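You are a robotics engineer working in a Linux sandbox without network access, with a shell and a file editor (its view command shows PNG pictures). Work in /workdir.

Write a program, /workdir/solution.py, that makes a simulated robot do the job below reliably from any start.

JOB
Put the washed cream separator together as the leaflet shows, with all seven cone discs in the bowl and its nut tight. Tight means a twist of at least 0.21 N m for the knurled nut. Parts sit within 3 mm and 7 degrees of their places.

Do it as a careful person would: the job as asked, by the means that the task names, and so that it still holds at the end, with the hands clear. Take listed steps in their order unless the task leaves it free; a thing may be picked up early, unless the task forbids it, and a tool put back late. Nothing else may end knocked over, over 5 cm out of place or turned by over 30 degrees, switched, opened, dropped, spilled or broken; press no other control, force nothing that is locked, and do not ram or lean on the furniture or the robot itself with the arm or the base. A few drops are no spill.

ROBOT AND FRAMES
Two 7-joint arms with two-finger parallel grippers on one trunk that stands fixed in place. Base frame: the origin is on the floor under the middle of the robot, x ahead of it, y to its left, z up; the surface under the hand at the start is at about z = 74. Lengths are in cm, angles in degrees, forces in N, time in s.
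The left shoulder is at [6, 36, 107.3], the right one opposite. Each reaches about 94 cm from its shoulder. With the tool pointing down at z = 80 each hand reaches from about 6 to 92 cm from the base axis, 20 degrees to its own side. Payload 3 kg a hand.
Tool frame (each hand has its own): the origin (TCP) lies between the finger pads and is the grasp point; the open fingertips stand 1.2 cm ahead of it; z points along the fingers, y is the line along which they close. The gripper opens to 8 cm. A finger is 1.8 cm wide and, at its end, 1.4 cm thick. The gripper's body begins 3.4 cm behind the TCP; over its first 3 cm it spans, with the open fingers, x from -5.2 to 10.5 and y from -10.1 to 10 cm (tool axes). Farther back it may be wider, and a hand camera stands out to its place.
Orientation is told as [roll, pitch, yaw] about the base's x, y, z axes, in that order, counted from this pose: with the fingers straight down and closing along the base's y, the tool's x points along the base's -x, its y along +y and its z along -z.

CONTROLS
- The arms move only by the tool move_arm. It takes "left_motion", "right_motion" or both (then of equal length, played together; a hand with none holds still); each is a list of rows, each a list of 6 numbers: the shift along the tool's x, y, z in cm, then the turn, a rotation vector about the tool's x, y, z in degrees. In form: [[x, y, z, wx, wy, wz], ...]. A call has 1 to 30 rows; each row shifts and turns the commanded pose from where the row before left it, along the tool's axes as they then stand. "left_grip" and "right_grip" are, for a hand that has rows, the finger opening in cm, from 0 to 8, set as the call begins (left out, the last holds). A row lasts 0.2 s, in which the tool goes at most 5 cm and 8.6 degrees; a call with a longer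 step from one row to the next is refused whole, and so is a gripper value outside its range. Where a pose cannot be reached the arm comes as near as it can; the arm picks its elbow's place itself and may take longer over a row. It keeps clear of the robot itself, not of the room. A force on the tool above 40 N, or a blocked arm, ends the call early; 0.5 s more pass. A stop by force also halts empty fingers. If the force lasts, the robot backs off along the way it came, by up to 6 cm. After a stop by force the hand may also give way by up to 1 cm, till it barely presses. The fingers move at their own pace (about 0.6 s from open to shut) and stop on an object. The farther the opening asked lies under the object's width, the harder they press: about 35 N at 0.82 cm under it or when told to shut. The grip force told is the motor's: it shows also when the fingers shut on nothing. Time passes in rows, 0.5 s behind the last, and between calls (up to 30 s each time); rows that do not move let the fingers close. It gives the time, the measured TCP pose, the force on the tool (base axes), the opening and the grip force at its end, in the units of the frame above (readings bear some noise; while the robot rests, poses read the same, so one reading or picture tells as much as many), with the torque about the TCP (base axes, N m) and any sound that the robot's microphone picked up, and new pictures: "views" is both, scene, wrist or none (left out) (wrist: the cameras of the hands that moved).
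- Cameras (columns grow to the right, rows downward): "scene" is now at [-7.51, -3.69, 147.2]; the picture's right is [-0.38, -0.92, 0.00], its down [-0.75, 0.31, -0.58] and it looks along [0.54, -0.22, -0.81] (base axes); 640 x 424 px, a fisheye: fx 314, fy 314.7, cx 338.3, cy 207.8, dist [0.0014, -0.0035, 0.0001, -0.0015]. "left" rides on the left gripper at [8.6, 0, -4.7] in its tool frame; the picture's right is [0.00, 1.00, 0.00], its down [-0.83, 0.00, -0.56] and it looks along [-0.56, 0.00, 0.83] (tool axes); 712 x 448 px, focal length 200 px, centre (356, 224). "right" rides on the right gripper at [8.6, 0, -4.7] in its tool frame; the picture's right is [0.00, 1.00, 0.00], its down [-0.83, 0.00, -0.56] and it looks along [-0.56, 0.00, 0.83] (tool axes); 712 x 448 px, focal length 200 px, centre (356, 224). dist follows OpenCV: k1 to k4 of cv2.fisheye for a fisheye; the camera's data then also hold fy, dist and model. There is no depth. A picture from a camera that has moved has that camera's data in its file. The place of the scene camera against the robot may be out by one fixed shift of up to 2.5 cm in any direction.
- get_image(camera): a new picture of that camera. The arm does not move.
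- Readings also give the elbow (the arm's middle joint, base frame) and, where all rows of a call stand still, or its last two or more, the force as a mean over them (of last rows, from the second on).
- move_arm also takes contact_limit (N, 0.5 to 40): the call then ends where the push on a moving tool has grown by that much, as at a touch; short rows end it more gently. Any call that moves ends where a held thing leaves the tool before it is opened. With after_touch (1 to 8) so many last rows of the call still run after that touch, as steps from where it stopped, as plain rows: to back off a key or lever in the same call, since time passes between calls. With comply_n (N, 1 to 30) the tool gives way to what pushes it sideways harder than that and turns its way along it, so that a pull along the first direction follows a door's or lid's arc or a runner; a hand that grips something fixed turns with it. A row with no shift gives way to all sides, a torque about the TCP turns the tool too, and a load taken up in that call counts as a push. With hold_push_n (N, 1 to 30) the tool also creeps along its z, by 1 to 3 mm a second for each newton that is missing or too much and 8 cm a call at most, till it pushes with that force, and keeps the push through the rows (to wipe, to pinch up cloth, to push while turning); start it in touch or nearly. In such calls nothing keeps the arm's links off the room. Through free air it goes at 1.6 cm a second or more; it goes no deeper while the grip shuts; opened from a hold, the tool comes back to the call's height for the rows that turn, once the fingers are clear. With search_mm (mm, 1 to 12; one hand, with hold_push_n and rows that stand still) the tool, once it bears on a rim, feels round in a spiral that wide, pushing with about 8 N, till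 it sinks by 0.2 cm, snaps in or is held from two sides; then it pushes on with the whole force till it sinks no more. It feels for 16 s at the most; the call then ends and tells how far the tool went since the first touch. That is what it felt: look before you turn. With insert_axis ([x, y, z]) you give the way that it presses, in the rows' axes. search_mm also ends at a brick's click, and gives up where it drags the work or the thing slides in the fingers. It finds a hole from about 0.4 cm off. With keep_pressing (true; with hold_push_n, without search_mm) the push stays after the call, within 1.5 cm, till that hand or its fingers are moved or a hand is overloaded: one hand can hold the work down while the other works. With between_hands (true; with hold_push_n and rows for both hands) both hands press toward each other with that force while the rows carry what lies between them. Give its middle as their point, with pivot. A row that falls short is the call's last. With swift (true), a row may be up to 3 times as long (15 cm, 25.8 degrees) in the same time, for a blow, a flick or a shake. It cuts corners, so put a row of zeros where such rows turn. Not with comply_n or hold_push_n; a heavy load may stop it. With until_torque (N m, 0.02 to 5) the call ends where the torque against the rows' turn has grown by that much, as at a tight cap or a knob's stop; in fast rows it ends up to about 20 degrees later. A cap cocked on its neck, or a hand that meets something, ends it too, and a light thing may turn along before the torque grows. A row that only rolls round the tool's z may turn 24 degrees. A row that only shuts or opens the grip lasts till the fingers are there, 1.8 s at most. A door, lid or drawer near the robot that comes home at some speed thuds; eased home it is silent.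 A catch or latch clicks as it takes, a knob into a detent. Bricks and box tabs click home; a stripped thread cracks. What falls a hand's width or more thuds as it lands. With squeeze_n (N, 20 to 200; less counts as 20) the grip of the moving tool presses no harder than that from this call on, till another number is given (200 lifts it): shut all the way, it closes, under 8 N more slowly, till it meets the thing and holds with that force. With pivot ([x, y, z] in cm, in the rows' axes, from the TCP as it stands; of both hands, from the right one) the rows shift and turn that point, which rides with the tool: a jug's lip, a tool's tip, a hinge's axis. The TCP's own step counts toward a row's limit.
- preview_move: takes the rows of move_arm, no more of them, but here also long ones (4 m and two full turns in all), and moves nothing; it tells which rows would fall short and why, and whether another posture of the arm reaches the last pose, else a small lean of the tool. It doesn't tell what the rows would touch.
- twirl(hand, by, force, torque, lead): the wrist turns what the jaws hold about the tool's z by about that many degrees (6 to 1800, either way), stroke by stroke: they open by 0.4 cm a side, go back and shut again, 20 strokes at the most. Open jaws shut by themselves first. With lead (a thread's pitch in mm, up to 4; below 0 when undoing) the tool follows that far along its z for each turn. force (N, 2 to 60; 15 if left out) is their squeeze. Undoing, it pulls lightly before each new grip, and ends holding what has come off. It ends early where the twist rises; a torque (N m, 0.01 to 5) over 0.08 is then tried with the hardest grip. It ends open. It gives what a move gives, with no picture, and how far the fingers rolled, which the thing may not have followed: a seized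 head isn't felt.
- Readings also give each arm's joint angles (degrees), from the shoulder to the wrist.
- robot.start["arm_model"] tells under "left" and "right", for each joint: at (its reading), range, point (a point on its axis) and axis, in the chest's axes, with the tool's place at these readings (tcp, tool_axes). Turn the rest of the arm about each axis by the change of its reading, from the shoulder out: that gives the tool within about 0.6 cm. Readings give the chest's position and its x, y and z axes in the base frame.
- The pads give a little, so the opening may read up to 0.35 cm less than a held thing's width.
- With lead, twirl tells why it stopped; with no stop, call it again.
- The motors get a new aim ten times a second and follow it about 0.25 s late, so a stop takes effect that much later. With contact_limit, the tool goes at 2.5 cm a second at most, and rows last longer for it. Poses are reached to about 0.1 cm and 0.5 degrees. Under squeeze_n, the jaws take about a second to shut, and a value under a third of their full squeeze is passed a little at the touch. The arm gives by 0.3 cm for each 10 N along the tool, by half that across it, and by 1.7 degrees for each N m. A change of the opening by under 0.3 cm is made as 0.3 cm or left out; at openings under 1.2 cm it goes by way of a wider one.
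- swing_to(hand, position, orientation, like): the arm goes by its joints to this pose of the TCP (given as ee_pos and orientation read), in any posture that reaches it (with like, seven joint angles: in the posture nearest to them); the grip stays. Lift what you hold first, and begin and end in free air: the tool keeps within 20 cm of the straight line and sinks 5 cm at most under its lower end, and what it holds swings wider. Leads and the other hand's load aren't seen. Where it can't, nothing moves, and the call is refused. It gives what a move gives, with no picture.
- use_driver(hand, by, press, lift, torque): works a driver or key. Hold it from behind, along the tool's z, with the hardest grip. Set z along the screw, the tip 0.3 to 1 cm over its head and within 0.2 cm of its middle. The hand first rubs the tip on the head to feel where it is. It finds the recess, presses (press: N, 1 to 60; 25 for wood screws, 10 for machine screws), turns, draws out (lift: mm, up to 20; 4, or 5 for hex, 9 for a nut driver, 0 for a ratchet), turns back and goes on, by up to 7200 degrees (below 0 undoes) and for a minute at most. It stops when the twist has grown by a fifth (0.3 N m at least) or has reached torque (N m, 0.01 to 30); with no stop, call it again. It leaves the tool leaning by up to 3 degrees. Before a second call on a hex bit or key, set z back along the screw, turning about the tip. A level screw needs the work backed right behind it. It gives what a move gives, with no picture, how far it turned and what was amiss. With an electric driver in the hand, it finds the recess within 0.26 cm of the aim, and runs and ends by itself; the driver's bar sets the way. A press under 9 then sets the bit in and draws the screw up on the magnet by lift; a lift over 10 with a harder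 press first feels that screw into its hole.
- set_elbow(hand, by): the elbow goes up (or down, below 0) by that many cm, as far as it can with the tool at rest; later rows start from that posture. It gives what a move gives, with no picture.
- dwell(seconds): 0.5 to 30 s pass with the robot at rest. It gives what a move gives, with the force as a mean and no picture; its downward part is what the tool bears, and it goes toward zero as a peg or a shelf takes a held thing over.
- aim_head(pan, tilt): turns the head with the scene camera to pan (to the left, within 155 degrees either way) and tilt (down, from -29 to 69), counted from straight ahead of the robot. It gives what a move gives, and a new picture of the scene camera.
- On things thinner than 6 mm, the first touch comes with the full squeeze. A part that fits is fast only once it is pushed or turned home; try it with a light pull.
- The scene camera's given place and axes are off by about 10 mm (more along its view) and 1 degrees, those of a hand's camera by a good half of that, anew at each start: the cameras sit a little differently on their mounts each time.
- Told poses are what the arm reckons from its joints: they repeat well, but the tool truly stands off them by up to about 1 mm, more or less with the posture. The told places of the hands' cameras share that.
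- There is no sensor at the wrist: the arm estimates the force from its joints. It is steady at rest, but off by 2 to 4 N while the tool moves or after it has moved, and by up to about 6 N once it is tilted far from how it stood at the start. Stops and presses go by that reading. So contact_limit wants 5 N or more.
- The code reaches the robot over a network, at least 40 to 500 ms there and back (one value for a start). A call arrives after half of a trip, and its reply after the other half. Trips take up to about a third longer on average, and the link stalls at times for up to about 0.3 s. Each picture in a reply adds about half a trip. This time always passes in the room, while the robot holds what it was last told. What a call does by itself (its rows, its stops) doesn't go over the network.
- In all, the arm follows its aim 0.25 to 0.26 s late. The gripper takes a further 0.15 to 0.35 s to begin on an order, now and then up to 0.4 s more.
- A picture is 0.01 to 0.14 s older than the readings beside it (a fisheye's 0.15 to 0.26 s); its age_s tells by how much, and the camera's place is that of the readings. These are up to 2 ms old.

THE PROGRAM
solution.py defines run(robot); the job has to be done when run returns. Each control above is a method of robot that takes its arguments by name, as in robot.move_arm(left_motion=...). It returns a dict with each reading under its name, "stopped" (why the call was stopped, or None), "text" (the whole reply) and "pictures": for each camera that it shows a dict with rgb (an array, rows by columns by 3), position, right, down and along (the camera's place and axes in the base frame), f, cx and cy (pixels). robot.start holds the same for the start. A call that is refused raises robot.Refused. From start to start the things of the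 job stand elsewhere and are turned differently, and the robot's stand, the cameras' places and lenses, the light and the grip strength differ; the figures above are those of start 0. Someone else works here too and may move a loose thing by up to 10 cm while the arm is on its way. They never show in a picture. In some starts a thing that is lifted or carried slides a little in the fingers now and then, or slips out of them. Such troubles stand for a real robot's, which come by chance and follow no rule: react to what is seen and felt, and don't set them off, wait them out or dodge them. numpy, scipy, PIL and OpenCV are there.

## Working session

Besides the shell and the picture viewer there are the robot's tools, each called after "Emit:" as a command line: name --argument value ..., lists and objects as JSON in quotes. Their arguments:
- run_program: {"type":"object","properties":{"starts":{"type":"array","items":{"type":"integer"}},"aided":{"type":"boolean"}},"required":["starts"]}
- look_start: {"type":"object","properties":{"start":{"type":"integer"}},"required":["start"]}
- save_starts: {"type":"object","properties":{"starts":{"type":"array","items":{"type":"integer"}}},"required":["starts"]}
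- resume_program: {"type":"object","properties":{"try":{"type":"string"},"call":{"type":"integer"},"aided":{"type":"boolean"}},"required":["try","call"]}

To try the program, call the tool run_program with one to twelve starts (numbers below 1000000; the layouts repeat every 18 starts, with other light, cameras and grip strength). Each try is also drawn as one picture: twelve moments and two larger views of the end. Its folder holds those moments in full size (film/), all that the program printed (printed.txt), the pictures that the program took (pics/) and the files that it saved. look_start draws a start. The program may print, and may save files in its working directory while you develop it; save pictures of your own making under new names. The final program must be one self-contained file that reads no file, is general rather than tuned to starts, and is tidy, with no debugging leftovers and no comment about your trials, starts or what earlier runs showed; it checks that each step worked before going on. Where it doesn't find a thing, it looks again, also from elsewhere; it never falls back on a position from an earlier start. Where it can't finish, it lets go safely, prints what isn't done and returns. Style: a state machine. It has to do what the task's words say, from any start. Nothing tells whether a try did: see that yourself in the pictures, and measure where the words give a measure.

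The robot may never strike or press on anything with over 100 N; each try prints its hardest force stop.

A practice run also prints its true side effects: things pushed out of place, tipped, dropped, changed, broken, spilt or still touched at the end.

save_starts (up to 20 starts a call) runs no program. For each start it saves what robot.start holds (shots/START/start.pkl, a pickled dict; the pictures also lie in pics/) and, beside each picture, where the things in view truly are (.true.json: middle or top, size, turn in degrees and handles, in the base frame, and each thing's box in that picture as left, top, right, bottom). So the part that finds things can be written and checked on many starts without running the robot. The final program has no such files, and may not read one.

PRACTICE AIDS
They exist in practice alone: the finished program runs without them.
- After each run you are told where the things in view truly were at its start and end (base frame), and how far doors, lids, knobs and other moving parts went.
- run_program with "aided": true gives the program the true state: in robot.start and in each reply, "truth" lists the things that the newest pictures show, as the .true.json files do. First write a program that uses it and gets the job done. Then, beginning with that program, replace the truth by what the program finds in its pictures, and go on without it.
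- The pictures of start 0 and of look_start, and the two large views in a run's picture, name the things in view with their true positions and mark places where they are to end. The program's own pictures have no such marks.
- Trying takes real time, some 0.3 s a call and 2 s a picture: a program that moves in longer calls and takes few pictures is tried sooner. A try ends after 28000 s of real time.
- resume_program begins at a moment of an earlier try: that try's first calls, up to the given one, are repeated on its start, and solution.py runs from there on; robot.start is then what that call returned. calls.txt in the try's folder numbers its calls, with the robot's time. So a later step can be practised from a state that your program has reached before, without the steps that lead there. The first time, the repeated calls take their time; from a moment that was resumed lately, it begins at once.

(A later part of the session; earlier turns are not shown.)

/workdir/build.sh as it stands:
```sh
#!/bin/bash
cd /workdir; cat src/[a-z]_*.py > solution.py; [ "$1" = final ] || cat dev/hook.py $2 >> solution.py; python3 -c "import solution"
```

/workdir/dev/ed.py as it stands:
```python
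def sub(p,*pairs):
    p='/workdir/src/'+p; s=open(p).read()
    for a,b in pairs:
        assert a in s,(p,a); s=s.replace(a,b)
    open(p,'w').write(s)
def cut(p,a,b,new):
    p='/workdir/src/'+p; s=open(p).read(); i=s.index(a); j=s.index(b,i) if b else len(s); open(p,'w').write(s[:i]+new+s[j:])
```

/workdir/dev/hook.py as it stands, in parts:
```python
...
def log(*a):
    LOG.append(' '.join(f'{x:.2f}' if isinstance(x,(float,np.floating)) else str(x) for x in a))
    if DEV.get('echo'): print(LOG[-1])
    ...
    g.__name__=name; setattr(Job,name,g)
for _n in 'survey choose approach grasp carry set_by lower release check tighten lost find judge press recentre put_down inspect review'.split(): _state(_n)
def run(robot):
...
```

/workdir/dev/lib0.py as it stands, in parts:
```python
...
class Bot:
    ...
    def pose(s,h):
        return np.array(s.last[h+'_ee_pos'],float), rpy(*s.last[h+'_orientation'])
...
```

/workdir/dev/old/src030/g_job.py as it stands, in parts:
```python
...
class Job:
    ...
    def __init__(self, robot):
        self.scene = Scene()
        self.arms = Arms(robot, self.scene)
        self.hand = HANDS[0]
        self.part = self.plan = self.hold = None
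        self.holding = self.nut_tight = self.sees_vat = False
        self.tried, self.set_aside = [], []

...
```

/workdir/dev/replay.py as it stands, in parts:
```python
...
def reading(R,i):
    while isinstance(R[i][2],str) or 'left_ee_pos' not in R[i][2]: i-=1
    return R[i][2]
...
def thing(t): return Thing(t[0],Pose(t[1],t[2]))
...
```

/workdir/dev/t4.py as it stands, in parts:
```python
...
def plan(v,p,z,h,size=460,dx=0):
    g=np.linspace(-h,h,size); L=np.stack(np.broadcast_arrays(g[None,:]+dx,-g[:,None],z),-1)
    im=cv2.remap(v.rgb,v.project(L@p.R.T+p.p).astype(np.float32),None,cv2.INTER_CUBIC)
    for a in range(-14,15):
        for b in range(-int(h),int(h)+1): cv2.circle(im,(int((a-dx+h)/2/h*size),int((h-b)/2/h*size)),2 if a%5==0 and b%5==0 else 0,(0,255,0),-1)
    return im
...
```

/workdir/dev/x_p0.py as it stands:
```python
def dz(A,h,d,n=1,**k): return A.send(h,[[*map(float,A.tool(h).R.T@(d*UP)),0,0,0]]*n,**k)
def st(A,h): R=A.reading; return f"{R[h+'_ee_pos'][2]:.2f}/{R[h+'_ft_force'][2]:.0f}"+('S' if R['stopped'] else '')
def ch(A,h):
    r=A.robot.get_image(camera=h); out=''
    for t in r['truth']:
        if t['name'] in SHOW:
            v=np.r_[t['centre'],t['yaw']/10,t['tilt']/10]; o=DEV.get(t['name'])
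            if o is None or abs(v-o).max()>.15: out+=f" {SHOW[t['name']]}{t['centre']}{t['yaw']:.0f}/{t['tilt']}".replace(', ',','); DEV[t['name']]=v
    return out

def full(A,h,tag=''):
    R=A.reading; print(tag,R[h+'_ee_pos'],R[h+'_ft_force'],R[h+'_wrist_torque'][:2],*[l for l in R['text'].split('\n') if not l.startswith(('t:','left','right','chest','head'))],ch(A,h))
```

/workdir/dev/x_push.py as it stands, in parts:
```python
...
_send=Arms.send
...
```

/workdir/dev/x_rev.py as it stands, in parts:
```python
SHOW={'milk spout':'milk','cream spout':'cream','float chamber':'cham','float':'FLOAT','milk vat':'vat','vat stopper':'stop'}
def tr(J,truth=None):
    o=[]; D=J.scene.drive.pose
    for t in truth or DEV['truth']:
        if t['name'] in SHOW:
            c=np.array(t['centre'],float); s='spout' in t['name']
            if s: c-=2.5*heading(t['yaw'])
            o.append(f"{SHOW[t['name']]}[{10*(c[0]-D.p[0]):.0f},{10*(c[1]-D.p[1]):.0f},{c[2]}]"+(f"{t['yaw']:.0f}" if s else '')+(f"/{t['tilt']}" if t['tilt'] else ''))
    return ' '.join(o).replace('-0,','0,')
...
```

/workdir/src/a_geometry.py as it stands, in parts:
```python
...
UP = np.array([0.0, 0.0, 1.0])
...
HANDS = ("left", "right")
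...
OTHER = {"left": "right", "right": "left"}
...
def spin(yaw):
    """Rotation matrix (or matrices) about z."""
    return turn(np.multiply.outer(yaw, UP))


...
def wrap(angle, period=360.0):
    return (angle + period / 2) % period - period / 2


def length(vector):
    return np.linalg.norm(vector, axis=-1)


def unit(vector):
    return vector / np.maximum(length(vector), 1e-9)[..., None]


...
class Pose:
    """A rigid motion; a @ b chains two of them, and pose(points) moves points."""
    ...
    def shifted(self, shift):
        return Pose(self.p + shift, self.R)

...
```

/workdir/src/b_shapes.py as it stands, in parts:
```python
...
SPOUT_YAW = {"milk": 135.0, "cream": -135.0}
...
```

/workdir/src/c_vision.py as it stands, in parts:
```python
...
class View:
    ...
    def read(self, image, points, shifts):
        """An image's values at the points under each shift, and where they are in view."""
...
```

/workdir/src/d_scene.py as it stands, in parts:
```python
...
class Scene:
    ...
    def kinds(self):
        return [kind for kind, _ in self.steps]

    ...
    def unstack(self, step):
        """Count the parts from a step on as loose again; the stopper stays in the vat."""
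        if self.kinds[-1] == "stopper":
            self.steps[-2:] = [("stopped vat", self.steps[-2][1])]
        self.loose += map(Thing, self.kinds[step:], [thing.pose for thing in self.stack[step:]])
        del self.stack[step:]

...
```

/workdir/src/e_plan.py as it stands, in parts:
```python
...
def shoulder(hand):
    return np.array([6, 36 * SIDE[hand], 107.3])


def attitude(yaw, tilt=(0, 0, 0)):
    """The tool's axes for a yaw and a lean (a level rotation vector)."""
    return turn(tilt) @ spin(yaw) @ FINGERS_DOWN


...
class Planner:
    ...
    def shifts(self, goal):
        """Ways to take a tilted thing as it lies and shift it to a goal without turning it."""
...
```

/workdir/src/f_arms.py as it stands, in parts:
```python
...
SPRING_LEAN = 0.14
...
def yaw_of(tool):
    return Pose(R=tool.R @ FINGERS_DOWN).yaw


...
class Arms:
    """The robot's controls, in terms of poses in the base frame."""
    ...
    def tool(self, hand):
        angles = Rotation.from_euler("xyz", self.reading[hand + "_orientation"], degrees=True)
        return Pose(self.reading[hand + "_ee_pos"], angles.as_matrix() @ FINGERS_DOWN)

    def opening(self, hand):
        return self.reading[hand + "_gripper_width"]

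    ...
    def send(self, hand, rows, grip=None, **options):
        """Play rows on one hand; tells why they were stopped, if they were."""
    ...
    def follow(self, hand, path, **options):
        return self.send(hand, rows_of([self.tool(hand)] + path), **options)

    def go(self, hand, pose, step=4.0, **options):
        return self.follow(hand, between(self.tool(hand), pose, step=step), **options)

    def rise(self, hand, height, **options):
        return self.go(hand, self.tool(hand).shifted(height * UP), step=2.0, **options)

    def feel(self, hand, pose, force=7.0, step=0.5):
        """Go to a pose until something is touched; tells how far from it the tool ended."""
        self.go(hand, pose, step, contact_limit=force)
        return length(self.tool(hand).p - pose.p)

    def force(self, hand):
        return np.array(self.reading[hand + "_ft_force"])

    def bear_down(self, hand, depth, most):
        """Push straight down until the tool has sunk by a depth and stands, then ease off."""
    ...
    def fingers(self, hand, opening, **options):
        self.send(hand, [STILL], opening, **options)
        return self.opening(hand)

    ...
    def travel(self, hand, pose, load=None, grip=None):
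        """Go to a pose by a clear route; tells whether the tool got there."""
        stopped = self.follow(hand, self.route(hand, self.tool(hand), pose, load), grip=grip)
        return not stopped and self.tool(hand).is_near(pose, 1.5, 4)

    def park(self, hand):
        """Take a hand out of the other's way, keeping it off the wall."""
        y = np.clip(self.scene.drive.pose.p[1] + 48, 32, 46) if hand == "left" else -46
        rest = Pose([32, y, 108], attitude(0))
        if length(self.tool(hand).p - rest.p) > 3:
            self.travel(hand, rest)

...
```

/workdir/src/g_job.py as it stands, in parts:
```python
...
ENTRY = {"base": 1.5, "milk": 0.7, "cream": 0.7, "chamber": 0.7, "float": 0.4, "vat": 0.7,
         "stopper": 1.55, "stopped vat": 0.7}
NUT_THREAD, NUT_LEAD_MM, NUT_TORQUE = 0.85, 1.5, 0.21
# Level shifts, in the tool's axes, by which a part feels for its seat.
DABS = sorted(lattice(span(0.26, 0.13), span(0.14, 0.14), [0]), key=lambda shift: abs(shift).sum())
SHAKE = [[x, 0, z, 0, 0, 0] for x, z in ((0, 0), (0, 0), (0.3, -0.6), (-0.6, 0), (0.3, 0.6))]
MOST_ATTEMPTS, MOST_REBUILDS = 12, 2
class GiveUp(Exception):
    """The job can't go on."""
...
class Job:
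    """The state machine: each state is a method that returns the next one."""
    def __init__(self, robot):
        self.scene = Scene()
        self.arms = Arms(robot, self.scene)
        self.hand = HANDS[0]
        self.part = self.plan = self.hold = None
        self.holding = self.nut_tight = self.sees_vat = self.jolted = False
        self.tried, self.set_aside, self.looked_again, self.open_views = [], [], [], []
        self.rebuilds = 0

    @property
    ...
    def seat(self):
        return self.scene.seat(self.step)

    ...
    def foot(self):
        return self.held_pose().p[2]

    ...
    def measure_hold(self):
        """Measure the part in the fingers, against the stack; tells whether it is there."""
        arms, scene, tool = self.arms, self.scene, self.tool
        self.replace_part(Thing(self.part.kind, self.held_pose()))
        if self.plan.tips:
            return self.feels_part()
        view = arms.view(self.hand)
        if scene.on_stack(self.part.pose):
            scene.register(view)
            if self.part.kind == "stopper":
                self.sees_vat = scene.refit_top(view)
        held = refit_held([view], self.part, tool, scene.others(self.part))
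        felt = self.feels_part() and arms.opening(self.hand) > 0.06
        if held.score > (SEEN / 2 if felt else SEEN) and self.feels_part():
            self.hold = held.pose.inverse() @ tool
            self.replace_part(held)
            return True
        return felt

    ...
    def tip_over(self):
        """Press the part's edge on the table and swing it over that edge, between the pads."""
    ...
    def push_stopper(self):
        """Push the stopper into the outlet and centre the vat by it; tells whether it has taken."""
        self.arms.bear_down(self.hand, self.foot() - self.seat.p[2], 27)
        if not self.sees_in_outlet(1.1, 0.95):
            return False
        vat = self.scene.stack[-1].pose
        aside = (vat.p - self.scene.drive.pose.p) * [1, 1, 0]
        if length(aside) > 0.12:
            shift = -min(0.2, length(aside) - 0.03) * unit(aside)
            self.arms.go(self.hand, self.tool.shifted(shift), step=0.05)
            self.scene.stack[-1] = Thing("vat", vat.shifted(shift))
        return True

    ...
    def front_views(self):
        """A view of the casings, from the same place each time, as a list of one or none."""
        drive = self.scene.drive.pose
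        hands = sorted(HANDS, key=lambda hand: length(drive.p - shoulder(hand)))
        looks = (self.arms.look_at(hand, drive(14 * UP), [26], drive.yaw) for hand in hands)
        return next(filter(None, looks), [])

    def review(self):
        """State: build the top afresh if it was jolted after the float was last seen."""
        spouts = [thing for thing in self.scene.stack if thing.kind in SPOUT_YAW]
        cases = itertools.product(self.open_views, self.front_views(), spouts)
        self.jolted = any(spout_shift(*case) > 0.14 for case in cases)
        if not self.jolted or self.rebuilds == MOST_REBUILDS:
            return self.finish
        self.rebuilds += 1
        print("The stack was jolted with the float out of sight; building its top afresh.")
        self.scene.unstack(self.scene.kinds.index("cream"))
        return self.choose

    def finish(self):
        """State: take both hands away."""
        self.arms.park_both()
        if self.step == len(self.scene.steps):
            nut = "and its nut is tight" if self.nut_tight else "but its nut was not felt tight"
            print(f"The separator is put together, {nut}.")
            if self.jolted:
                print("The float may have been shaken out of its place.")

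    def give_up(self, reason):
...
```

View /workdir/runs/063_start137/film.png

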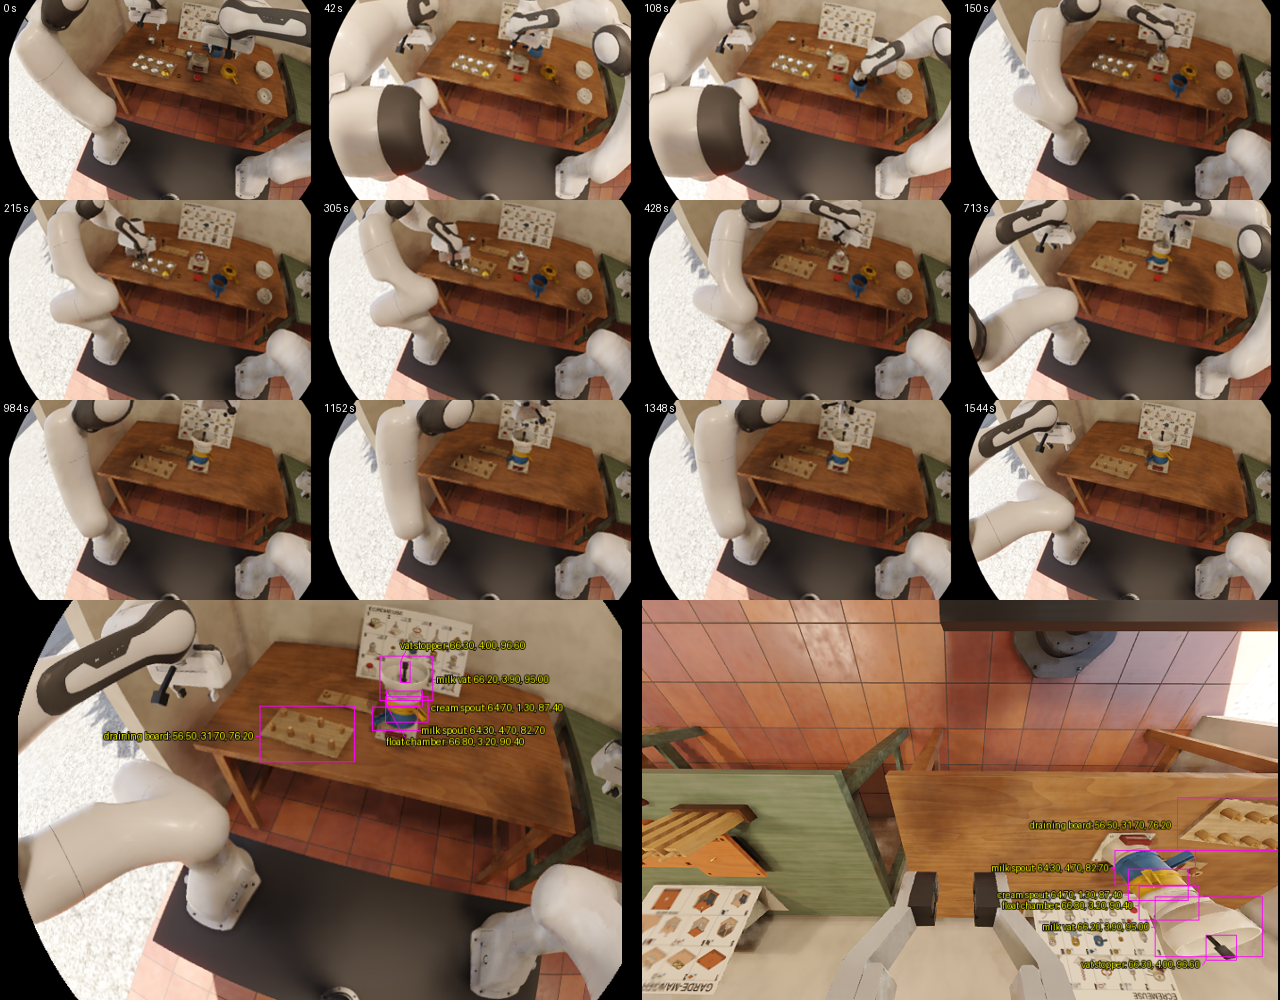

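```bash
cd /workdir; awk 'NR>=395 && NR<=500 {printf "%s:%s:%s ", $1,$2,substr($4,1,1)}' runs/063_start135/calls.txt; echo; cat > dev/x_p5.py <<'E'
def run(robot):
    A=Arms(robot,None); A.reading=robot.dwell(seconds=.5); h=min(HANDS,key=lambda h:A.tool(h).p[2]); print(h,A.tool(h).p,A.reading[h+'_orientation'],A.opening(h),ch(A,h))
    def s(A,h,*a,**k):
        x=_send(A,h,*a,**k); print(A.tool(h).p,A.force(h),A.reading[h+'_wrist_torque'][:2],ch(A,h)); return x
    Arms.send=s; A.bear_down(h,1.2,27); A.fingers(h,3.2)
E
./build.sh dev "dev/x_push.py dev/x_p0.py dev/x_p5.py"
```

```text
395:817.6:g 396:818.6:m 397:821.4:m 398:822.4:m 399:823.7:m 400:826.7:p 401:829.3:m 402:829.3:g 403:829.5:p 404:833.4:m 405:833.5:g 406:833.6:p 407:836.7:m 408:836.8:g 409:836.9:p 410:840.1:m 411:840.1:g 412:840.2:p 413:845.4:m 414:845.4:g 415:845.5:p 416:848.3:m 417:848.3:g 418:848.5:p 419:851.7:m 420:851.7:g 421:854.3:p 422:859.1:m 423:859.1:g 424:859.3:p 425:861.6:m 426:861.7:g 427:861.8:p 428:864.6:m 429:864.6:g 430:869.3:m 431:869.3:p 432:873.1:m 433:873.1:g 434:873.3:p 435:875.6:m 436:875.7:g 437:875.8:p 438:878.1:m 439:878.2:g 440:883.8:m 441:886.4:m 442:888.8:m 443:890.8:m 444:893.6:m 445:896.7:m 446:896.8:p 447:899.2:m 448:899.2:g 449:899.3:p 450:902.1:m 451:902.1:g 452:902.2:p 453:906.2:m 454:906.2:g 455:909.1:p 456:915.3:m 457:915.3:g 458:915.5:p 459:917.8:m 460:917.9:g 461:918.0:p 462:921.2:m 463:921.2:g 464:926.4:m 465:926.4:p 466:930.2:m 467:930.2:g 468:930.4:p 469:932.7:m 470:932.8:g 471:932.9:p 472:935.2:m 473:935.3:g 474:941.0:m 475:943.5:m 476:945.9:m 477:947.3:m 478:949.5:m 479:952.7:m 480:952.8:p 481:955.1:m 482:955.1:g 483:955.3:p 484:958.0:m 485:958.1:g 486:958.2:p 487:961.3:m 488:961.4:g 489:967.6:m 490:967.7:p 491:971.6:m 492:971.7:g 493:971.8:p 494:974.1:m 495:974.2:g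 496:974.3:p 497:976.6:m 498:976.7:g 499:981.9:m 500:982.0:p 
```

Emit:
resume_program --try "063_start137" --call 346 --aided true

```text
start 137: the program ran to its end; ended at 838 s after 34 calls; force stops 0; side effects: none; picture: runs/064_start137/film.png
truly, at the start (base frame, cm): bowl base middle [74.5, 10.5, 78.7], turned -148.0 degrees; rubber ring middle [74.7, 23.8, 76.1], turned -95.0 degrees; cone disc middle [61.7, 41.9, 77.0], turned -98.0 degrees; cone disc middle [60.7, 34.7, 77.0], turned -98.0 degrees; cone disc middle [59.8, 27.6, 77.0], turned -98.0 degrees; cone disc middle [58.8, 20.5, 77.0], turned -98.0 degrees; cone disc middle [54.2, 42.9, 77.0], turned -98.0 degrees; cone disc middle [53.2, 35.8, 77.0], turned -98.0 degrees; cone disc middle [52.2, 28.6, 77.0], turned -98.0 degrees; necked disc middle [51.2, 21.5, 77.4], turned -98.0 degrees; bowl hood middle [82.5, 41.9, 77.0], turned 151.0 degrees; milk spout middle [83.4, -5.0, 76.8], turned 85.0 degrees; cream spout middle [62.7, -19.2, 76.2], turned -144.0 degrees; float chamber middle [52.7, -44.0, 75.7], turned 124.0 degrees; float middle [53.8, 1.8, 74.8], turned 15.0 degrees; milk vat middle [74.7, -45.2, 77.1], turned -168.0 degrees
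truly, at the end (base frame, cm): milk spout middle [64.2, 4.8, 82.7], turned 135.0 degrees; cream spout middle [64.3, 1.3, 87.1], turned -133.0 degrees; float chamber middle [66.0, 3.0, 90.3], turned 111.0 degrees; milk vat middle [65.9, 2.9, 94.4], turned -117.0 degrees; vat stopper middle [66.0, 2.9, 96.0], turned -116.0 degrees; small draining board middle [74.8, 22.5, 75.3], turned -95.0 degrees; draining board middle [56.5, 31.7, 76.2], turned -98.0 degrees; separator leaflet middle [101.9, 2.5, 87.3], turned -89.0 degrees
left [ 66.02   2.9  100.36] [-0.9, 0.7, -30.2] 1.65  milk[64.2,4.8,82.7]135/0 cream[64.3,1.3,87.1]-133/0 cham[66.0,3.0,90.3]111/0 FLOAT[66.0,3.1,90.5]45/0 vat[65.9,3.0,94.4]-117/0
[ 66.02   2.9  100.36] [-0.9  2.5  2.6] [-0.11, 0.07] 
[ 66.02   2.9  100.36] [-1.6  3.   6. ] [-0.09, 0.1] 
[ 66.03   2.89 100.36] [-2.   3.3  7.6] [-0.09, 0.14] 
[ 65.99   2.91 100.35] [ 0.   1.6 10.2] [-0.04, 0.05] 
[ 65.98   2.89 100.19] [ 0.9  1.9 10.7] [-0.13, 0.03] 
[65.97  2.94 99.98] [ 0.8  1.4 10.7] [-0.12, 0.01] 
[65.95  2.88 99.85] [ 0.1  1.2 11.6] [-0.07, 0.08] 
[65.98  2.89 99.84] [-2.2  1.6 14.2] [-0.07, 0.17] 
[65.96  2.89 99.8 ] [-0.9  1.9 16.2] [-0.08, 0.16] 
[65.99  2.9  99.64] [-0.8  2.  16. ] [-0.1, 0.17] 
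[66.02  2.89 99.42] [-0.8  2.4 15.6] [-0.13, 0.24] 
[66.02  2.9  99.26] [-0.1  2.9 16.4] [-0.12, 0.3] 
[66.    2.91 99.18] [-0.9  3.1 17.5] [-0.11, 0.23] 
[66.    2.91 99.18] [-1.7  3.6 20.6] [-0.12, 0.25] 
[66.05  2.87 99.18] [0.5 2.7 2.9] [-0.26, 0.1] 
[66.06  2.86 98.99] [ 1.7  1.4 -0.5] [-0.18, 0.18]
```

```bash
cd /workdir; cat > /tmp/e4.py <<'E'
exec(open('/workdir/dev/ed.py').read())
sub('g_job.py',('''        if self.plan.tips:
            self.tip_over()
''','''        if self.plan.tips:
            self.tip_over()
        elif self.part.kind == "stopped vat":
            arms.bear_down(hand, ENTRY["stopper"], STOPPER_FORCE)
'''),('self.foot() - self.seat.p[2], 27)','self.foot() - self.seat.p[2], STOPPER_FORCE)'),
('NUT_THREAD, NUT_LEAD_MM, NUT_TORQUE = 0.85, 1.5, 0.21\n','NUT_THREAD, NUT_LEAD_MM, NUT_TORQUE = 0.85, 1.5, 0.21\nSTOPPER_FORCE = 27.0\n'))
cut('g_job.py','    def review(self)','    def finish(self)','''    def review(self):
        """State: see whether the spouts have moved since the float was last in sight."""
        spouts = [thing for thing in self.scene.stack if thing.kind in SPOUT_YAW]
        cases = itertools.product(self.open_views, self.front_views(), spouts)
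        self.shifts = [spout_shift(*case) for case in cases] or [0, 0]
        return self.rebuild if max(self.shifts) > JOLT else self.finish

    def rebuild(self):
        """State: count the top of a jolted stack as loose, so that it is put on afresh."""
        if self.rebuilds == MOST_REBUILDS:
            raise GiveUp("the top of the stack keeps being jolted out of its place")
        print("The stack has been jolted; its top is put on afresh.")
        self.rebuilds += 1
        self.tried = []
        self.scene.unstack(self.scene.kinds.index("milk" if self.shifts[0] > 0.3 else "cream"))
        return self.choose

''')
sub('g_job.py',('self.sees_vat = self.jolted = False','self.sees_vat = False'),('''        self.rebuilds = 0
''','''        self.shifts, self.rebuilds = [0, 0], 0
'''),('''            if self.jolted:
                print("The float may have been shaken out of its place.")
''',''),('STOPPER_FORCE = 27.0\n','STOPPER_FORCE = 27.0\n# A spout whose channel moves farther than this while the float is hidden has been jolted.\nJOLT = 0.14\n'))
E
python3 /tmp/e4.py
sed -i "s/put_down inspect review'/put_down inspect review rebuild'/" dev/hook.py
cat > dev/x_loop.py <<'E'
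PROVOKE=0
RNG=np.random.default_rng(); STAT={}
def state(J):
    T=J.arms.robot.get_image(camera=J.hand)['truth']; DEV['truth']=T
    return {SHOW[t['name']]:np.r_[t['centre'],t['yaw']*.1,t['tilt']*.1] for t in T if t['name'] in SHOW}
def trial(J):
    A=J.arms; h=J.hand; S=state(J)
    def chk(tag):
        nonlocal S
        N=state(J); ks=[k for k in ('milk','cream','cham','FLOAT') if k in S and k in N]
        d=max([length((N[k]-S[k])[:3]) for k in ks]+[abs(wrap(10*(N[k]-S[k])[3]))*.08 for k in ks if k!='FLOAT']+[0]); S={**S,**N}
        n=STAT.setdefault(tag,[0,0,0]); n[0]+=1; log('chk',tag,'#%d'%(len(REC)-1),d,A.force(h),tr(J))
        if d>.22: n[1]+=1; print('J',tag,'#%d'%(len(REC)-1),tr(J,[t for t in DEV['truth'] if SHOW.get(t['name']) in('cream','cham','FLOAT')])); return True
        n[2]+=d>.14
    def down(d,n,**k): A.send(h,[[*map(float,A.tool(h).R.T@(-d*UP)),0,0,0]]*n,**k)
    c=S['stop'][:3]; R=DEV['R']; pick=Pose(c+3.2*UP,R)
    A.go(h,pick.shifted(3*UP),step=1.5,grip=3.2); A.feel(h,pick); A.fingers(h,0,squeeze_n=200)
    def rest():
        if chk('grip'): return True
        A.rise(h,1.2)
        if chk('lift'): return True
        D=J.scene.seat(len(J.scene.steps)-1-(J.scene.kinds[-1]=='stopper')); v=S['vat'][:3]-3.1*UP
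        T=A.tool(h); T=Pose(T.p+(D.p-v)*[1,1,0],spin(RNG.uniform(-10,10))@R); A.go(h,T,step=.5)
        A.feel(h,T.shifted(-1.6*UP),6,step=.15)
        if chk('set'): return True
        A.reading=A.robot.dwell(seconds=8)
        if chk('dwell'): return True
        if RNG.random()<.5: A.bear_down(h,1,21); k='slow'
        else:
            T=A.tool(h); w=SPRING_LEAN*unit((shoulder(h)-T.p)*[1,1,0])-UP; A.follow(h,[T.shifted(d*w) for d in (.25,.5,.7,.7,.35,0)]); k='quick'
        if chk(k): return True
    j=rest(); A.fingers(h,3.2); A.rise(h,3)
    if j or chk('open'): return True
    if RNG.random()<.6:
        T=Pose(S['stop'][:3]+(3.8+1.2)*UP,R); A.go(h,T.shifted(.5*UP),grip=0); A.fingers(h,0); A.feel(h,T.shifted(-.5*UP),5,step=.15)
        T=A.tool(h); w=SPRING_LEAN*unit((shoulder(h)-T.p)*[1,1,0])-UP; A.follow(h,[T.shifted(d*w) for d in (.25,.5,.7,.7,.35,0,-.5,-1.5)]); A.rise(h,1,grip=3.2)
        if chk('tip'): return True
_fin=Job.finish
def _loop(J):
    if J.step<len(J.scene.steps): return _fin(J)
    if DEV.pop('pending',0): print('MISSED'); return J.rebuild
    DEV.setdefault('end',DEV['t']+800); J.rebuilds=0; A=J.arms; J.hand=DEV['h']
    if DEV['t']<DEV['end']:
        A.park(OTHER[J.hand]); A.travel(J.hand,Pose(J.scene.drive.pose.p+31*UP,DEV['R']))
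    while DEV['t']<DEV['end']:
        if trial(J): A.rise(J.hand,3); DEV['pending']=1; return J.review
    _fin(J)
_loop.__name__='finish'; Job.finish=_loop
_rb=Job.rebuild
def _r(J): DEV.pop('pending',0); return _rb(J)
_r.__name__='rebuild'; Job.rebuild=_r
_ps=Job.push_stopper
def _p(J): DEV['h'],DEV['R']=J.hand,attitude(yaw_of(J.tool)); return _ps(J)
Job.push_stopper=_p
_ss2=_ss
def spout_shift(a,b,s):
    w=_ss2(a,b,s); print('%.2f'%w,end=' '); log('shift',w,tr(DEV['job'])); return w
_print=print
def print(*a,**k):
    if str(a[0]).startswith(('The s','reset','pushed')): log(*a)
    elif a[0]=='MB': _print(' '.join(f'{k}:{v[1]}+{v[2]}/{v[0]}' for k,v in STAT.items()),a[3],a[6].replace('review>rebuild','R').replace('rebuild>choose','')[:300])
    else: _print(*a,**k)
E
./build.sh dev "dev/x_rev.py dev/x_loop.py"; awk 'length>100' src/*.py
```

```text
(no output)
```

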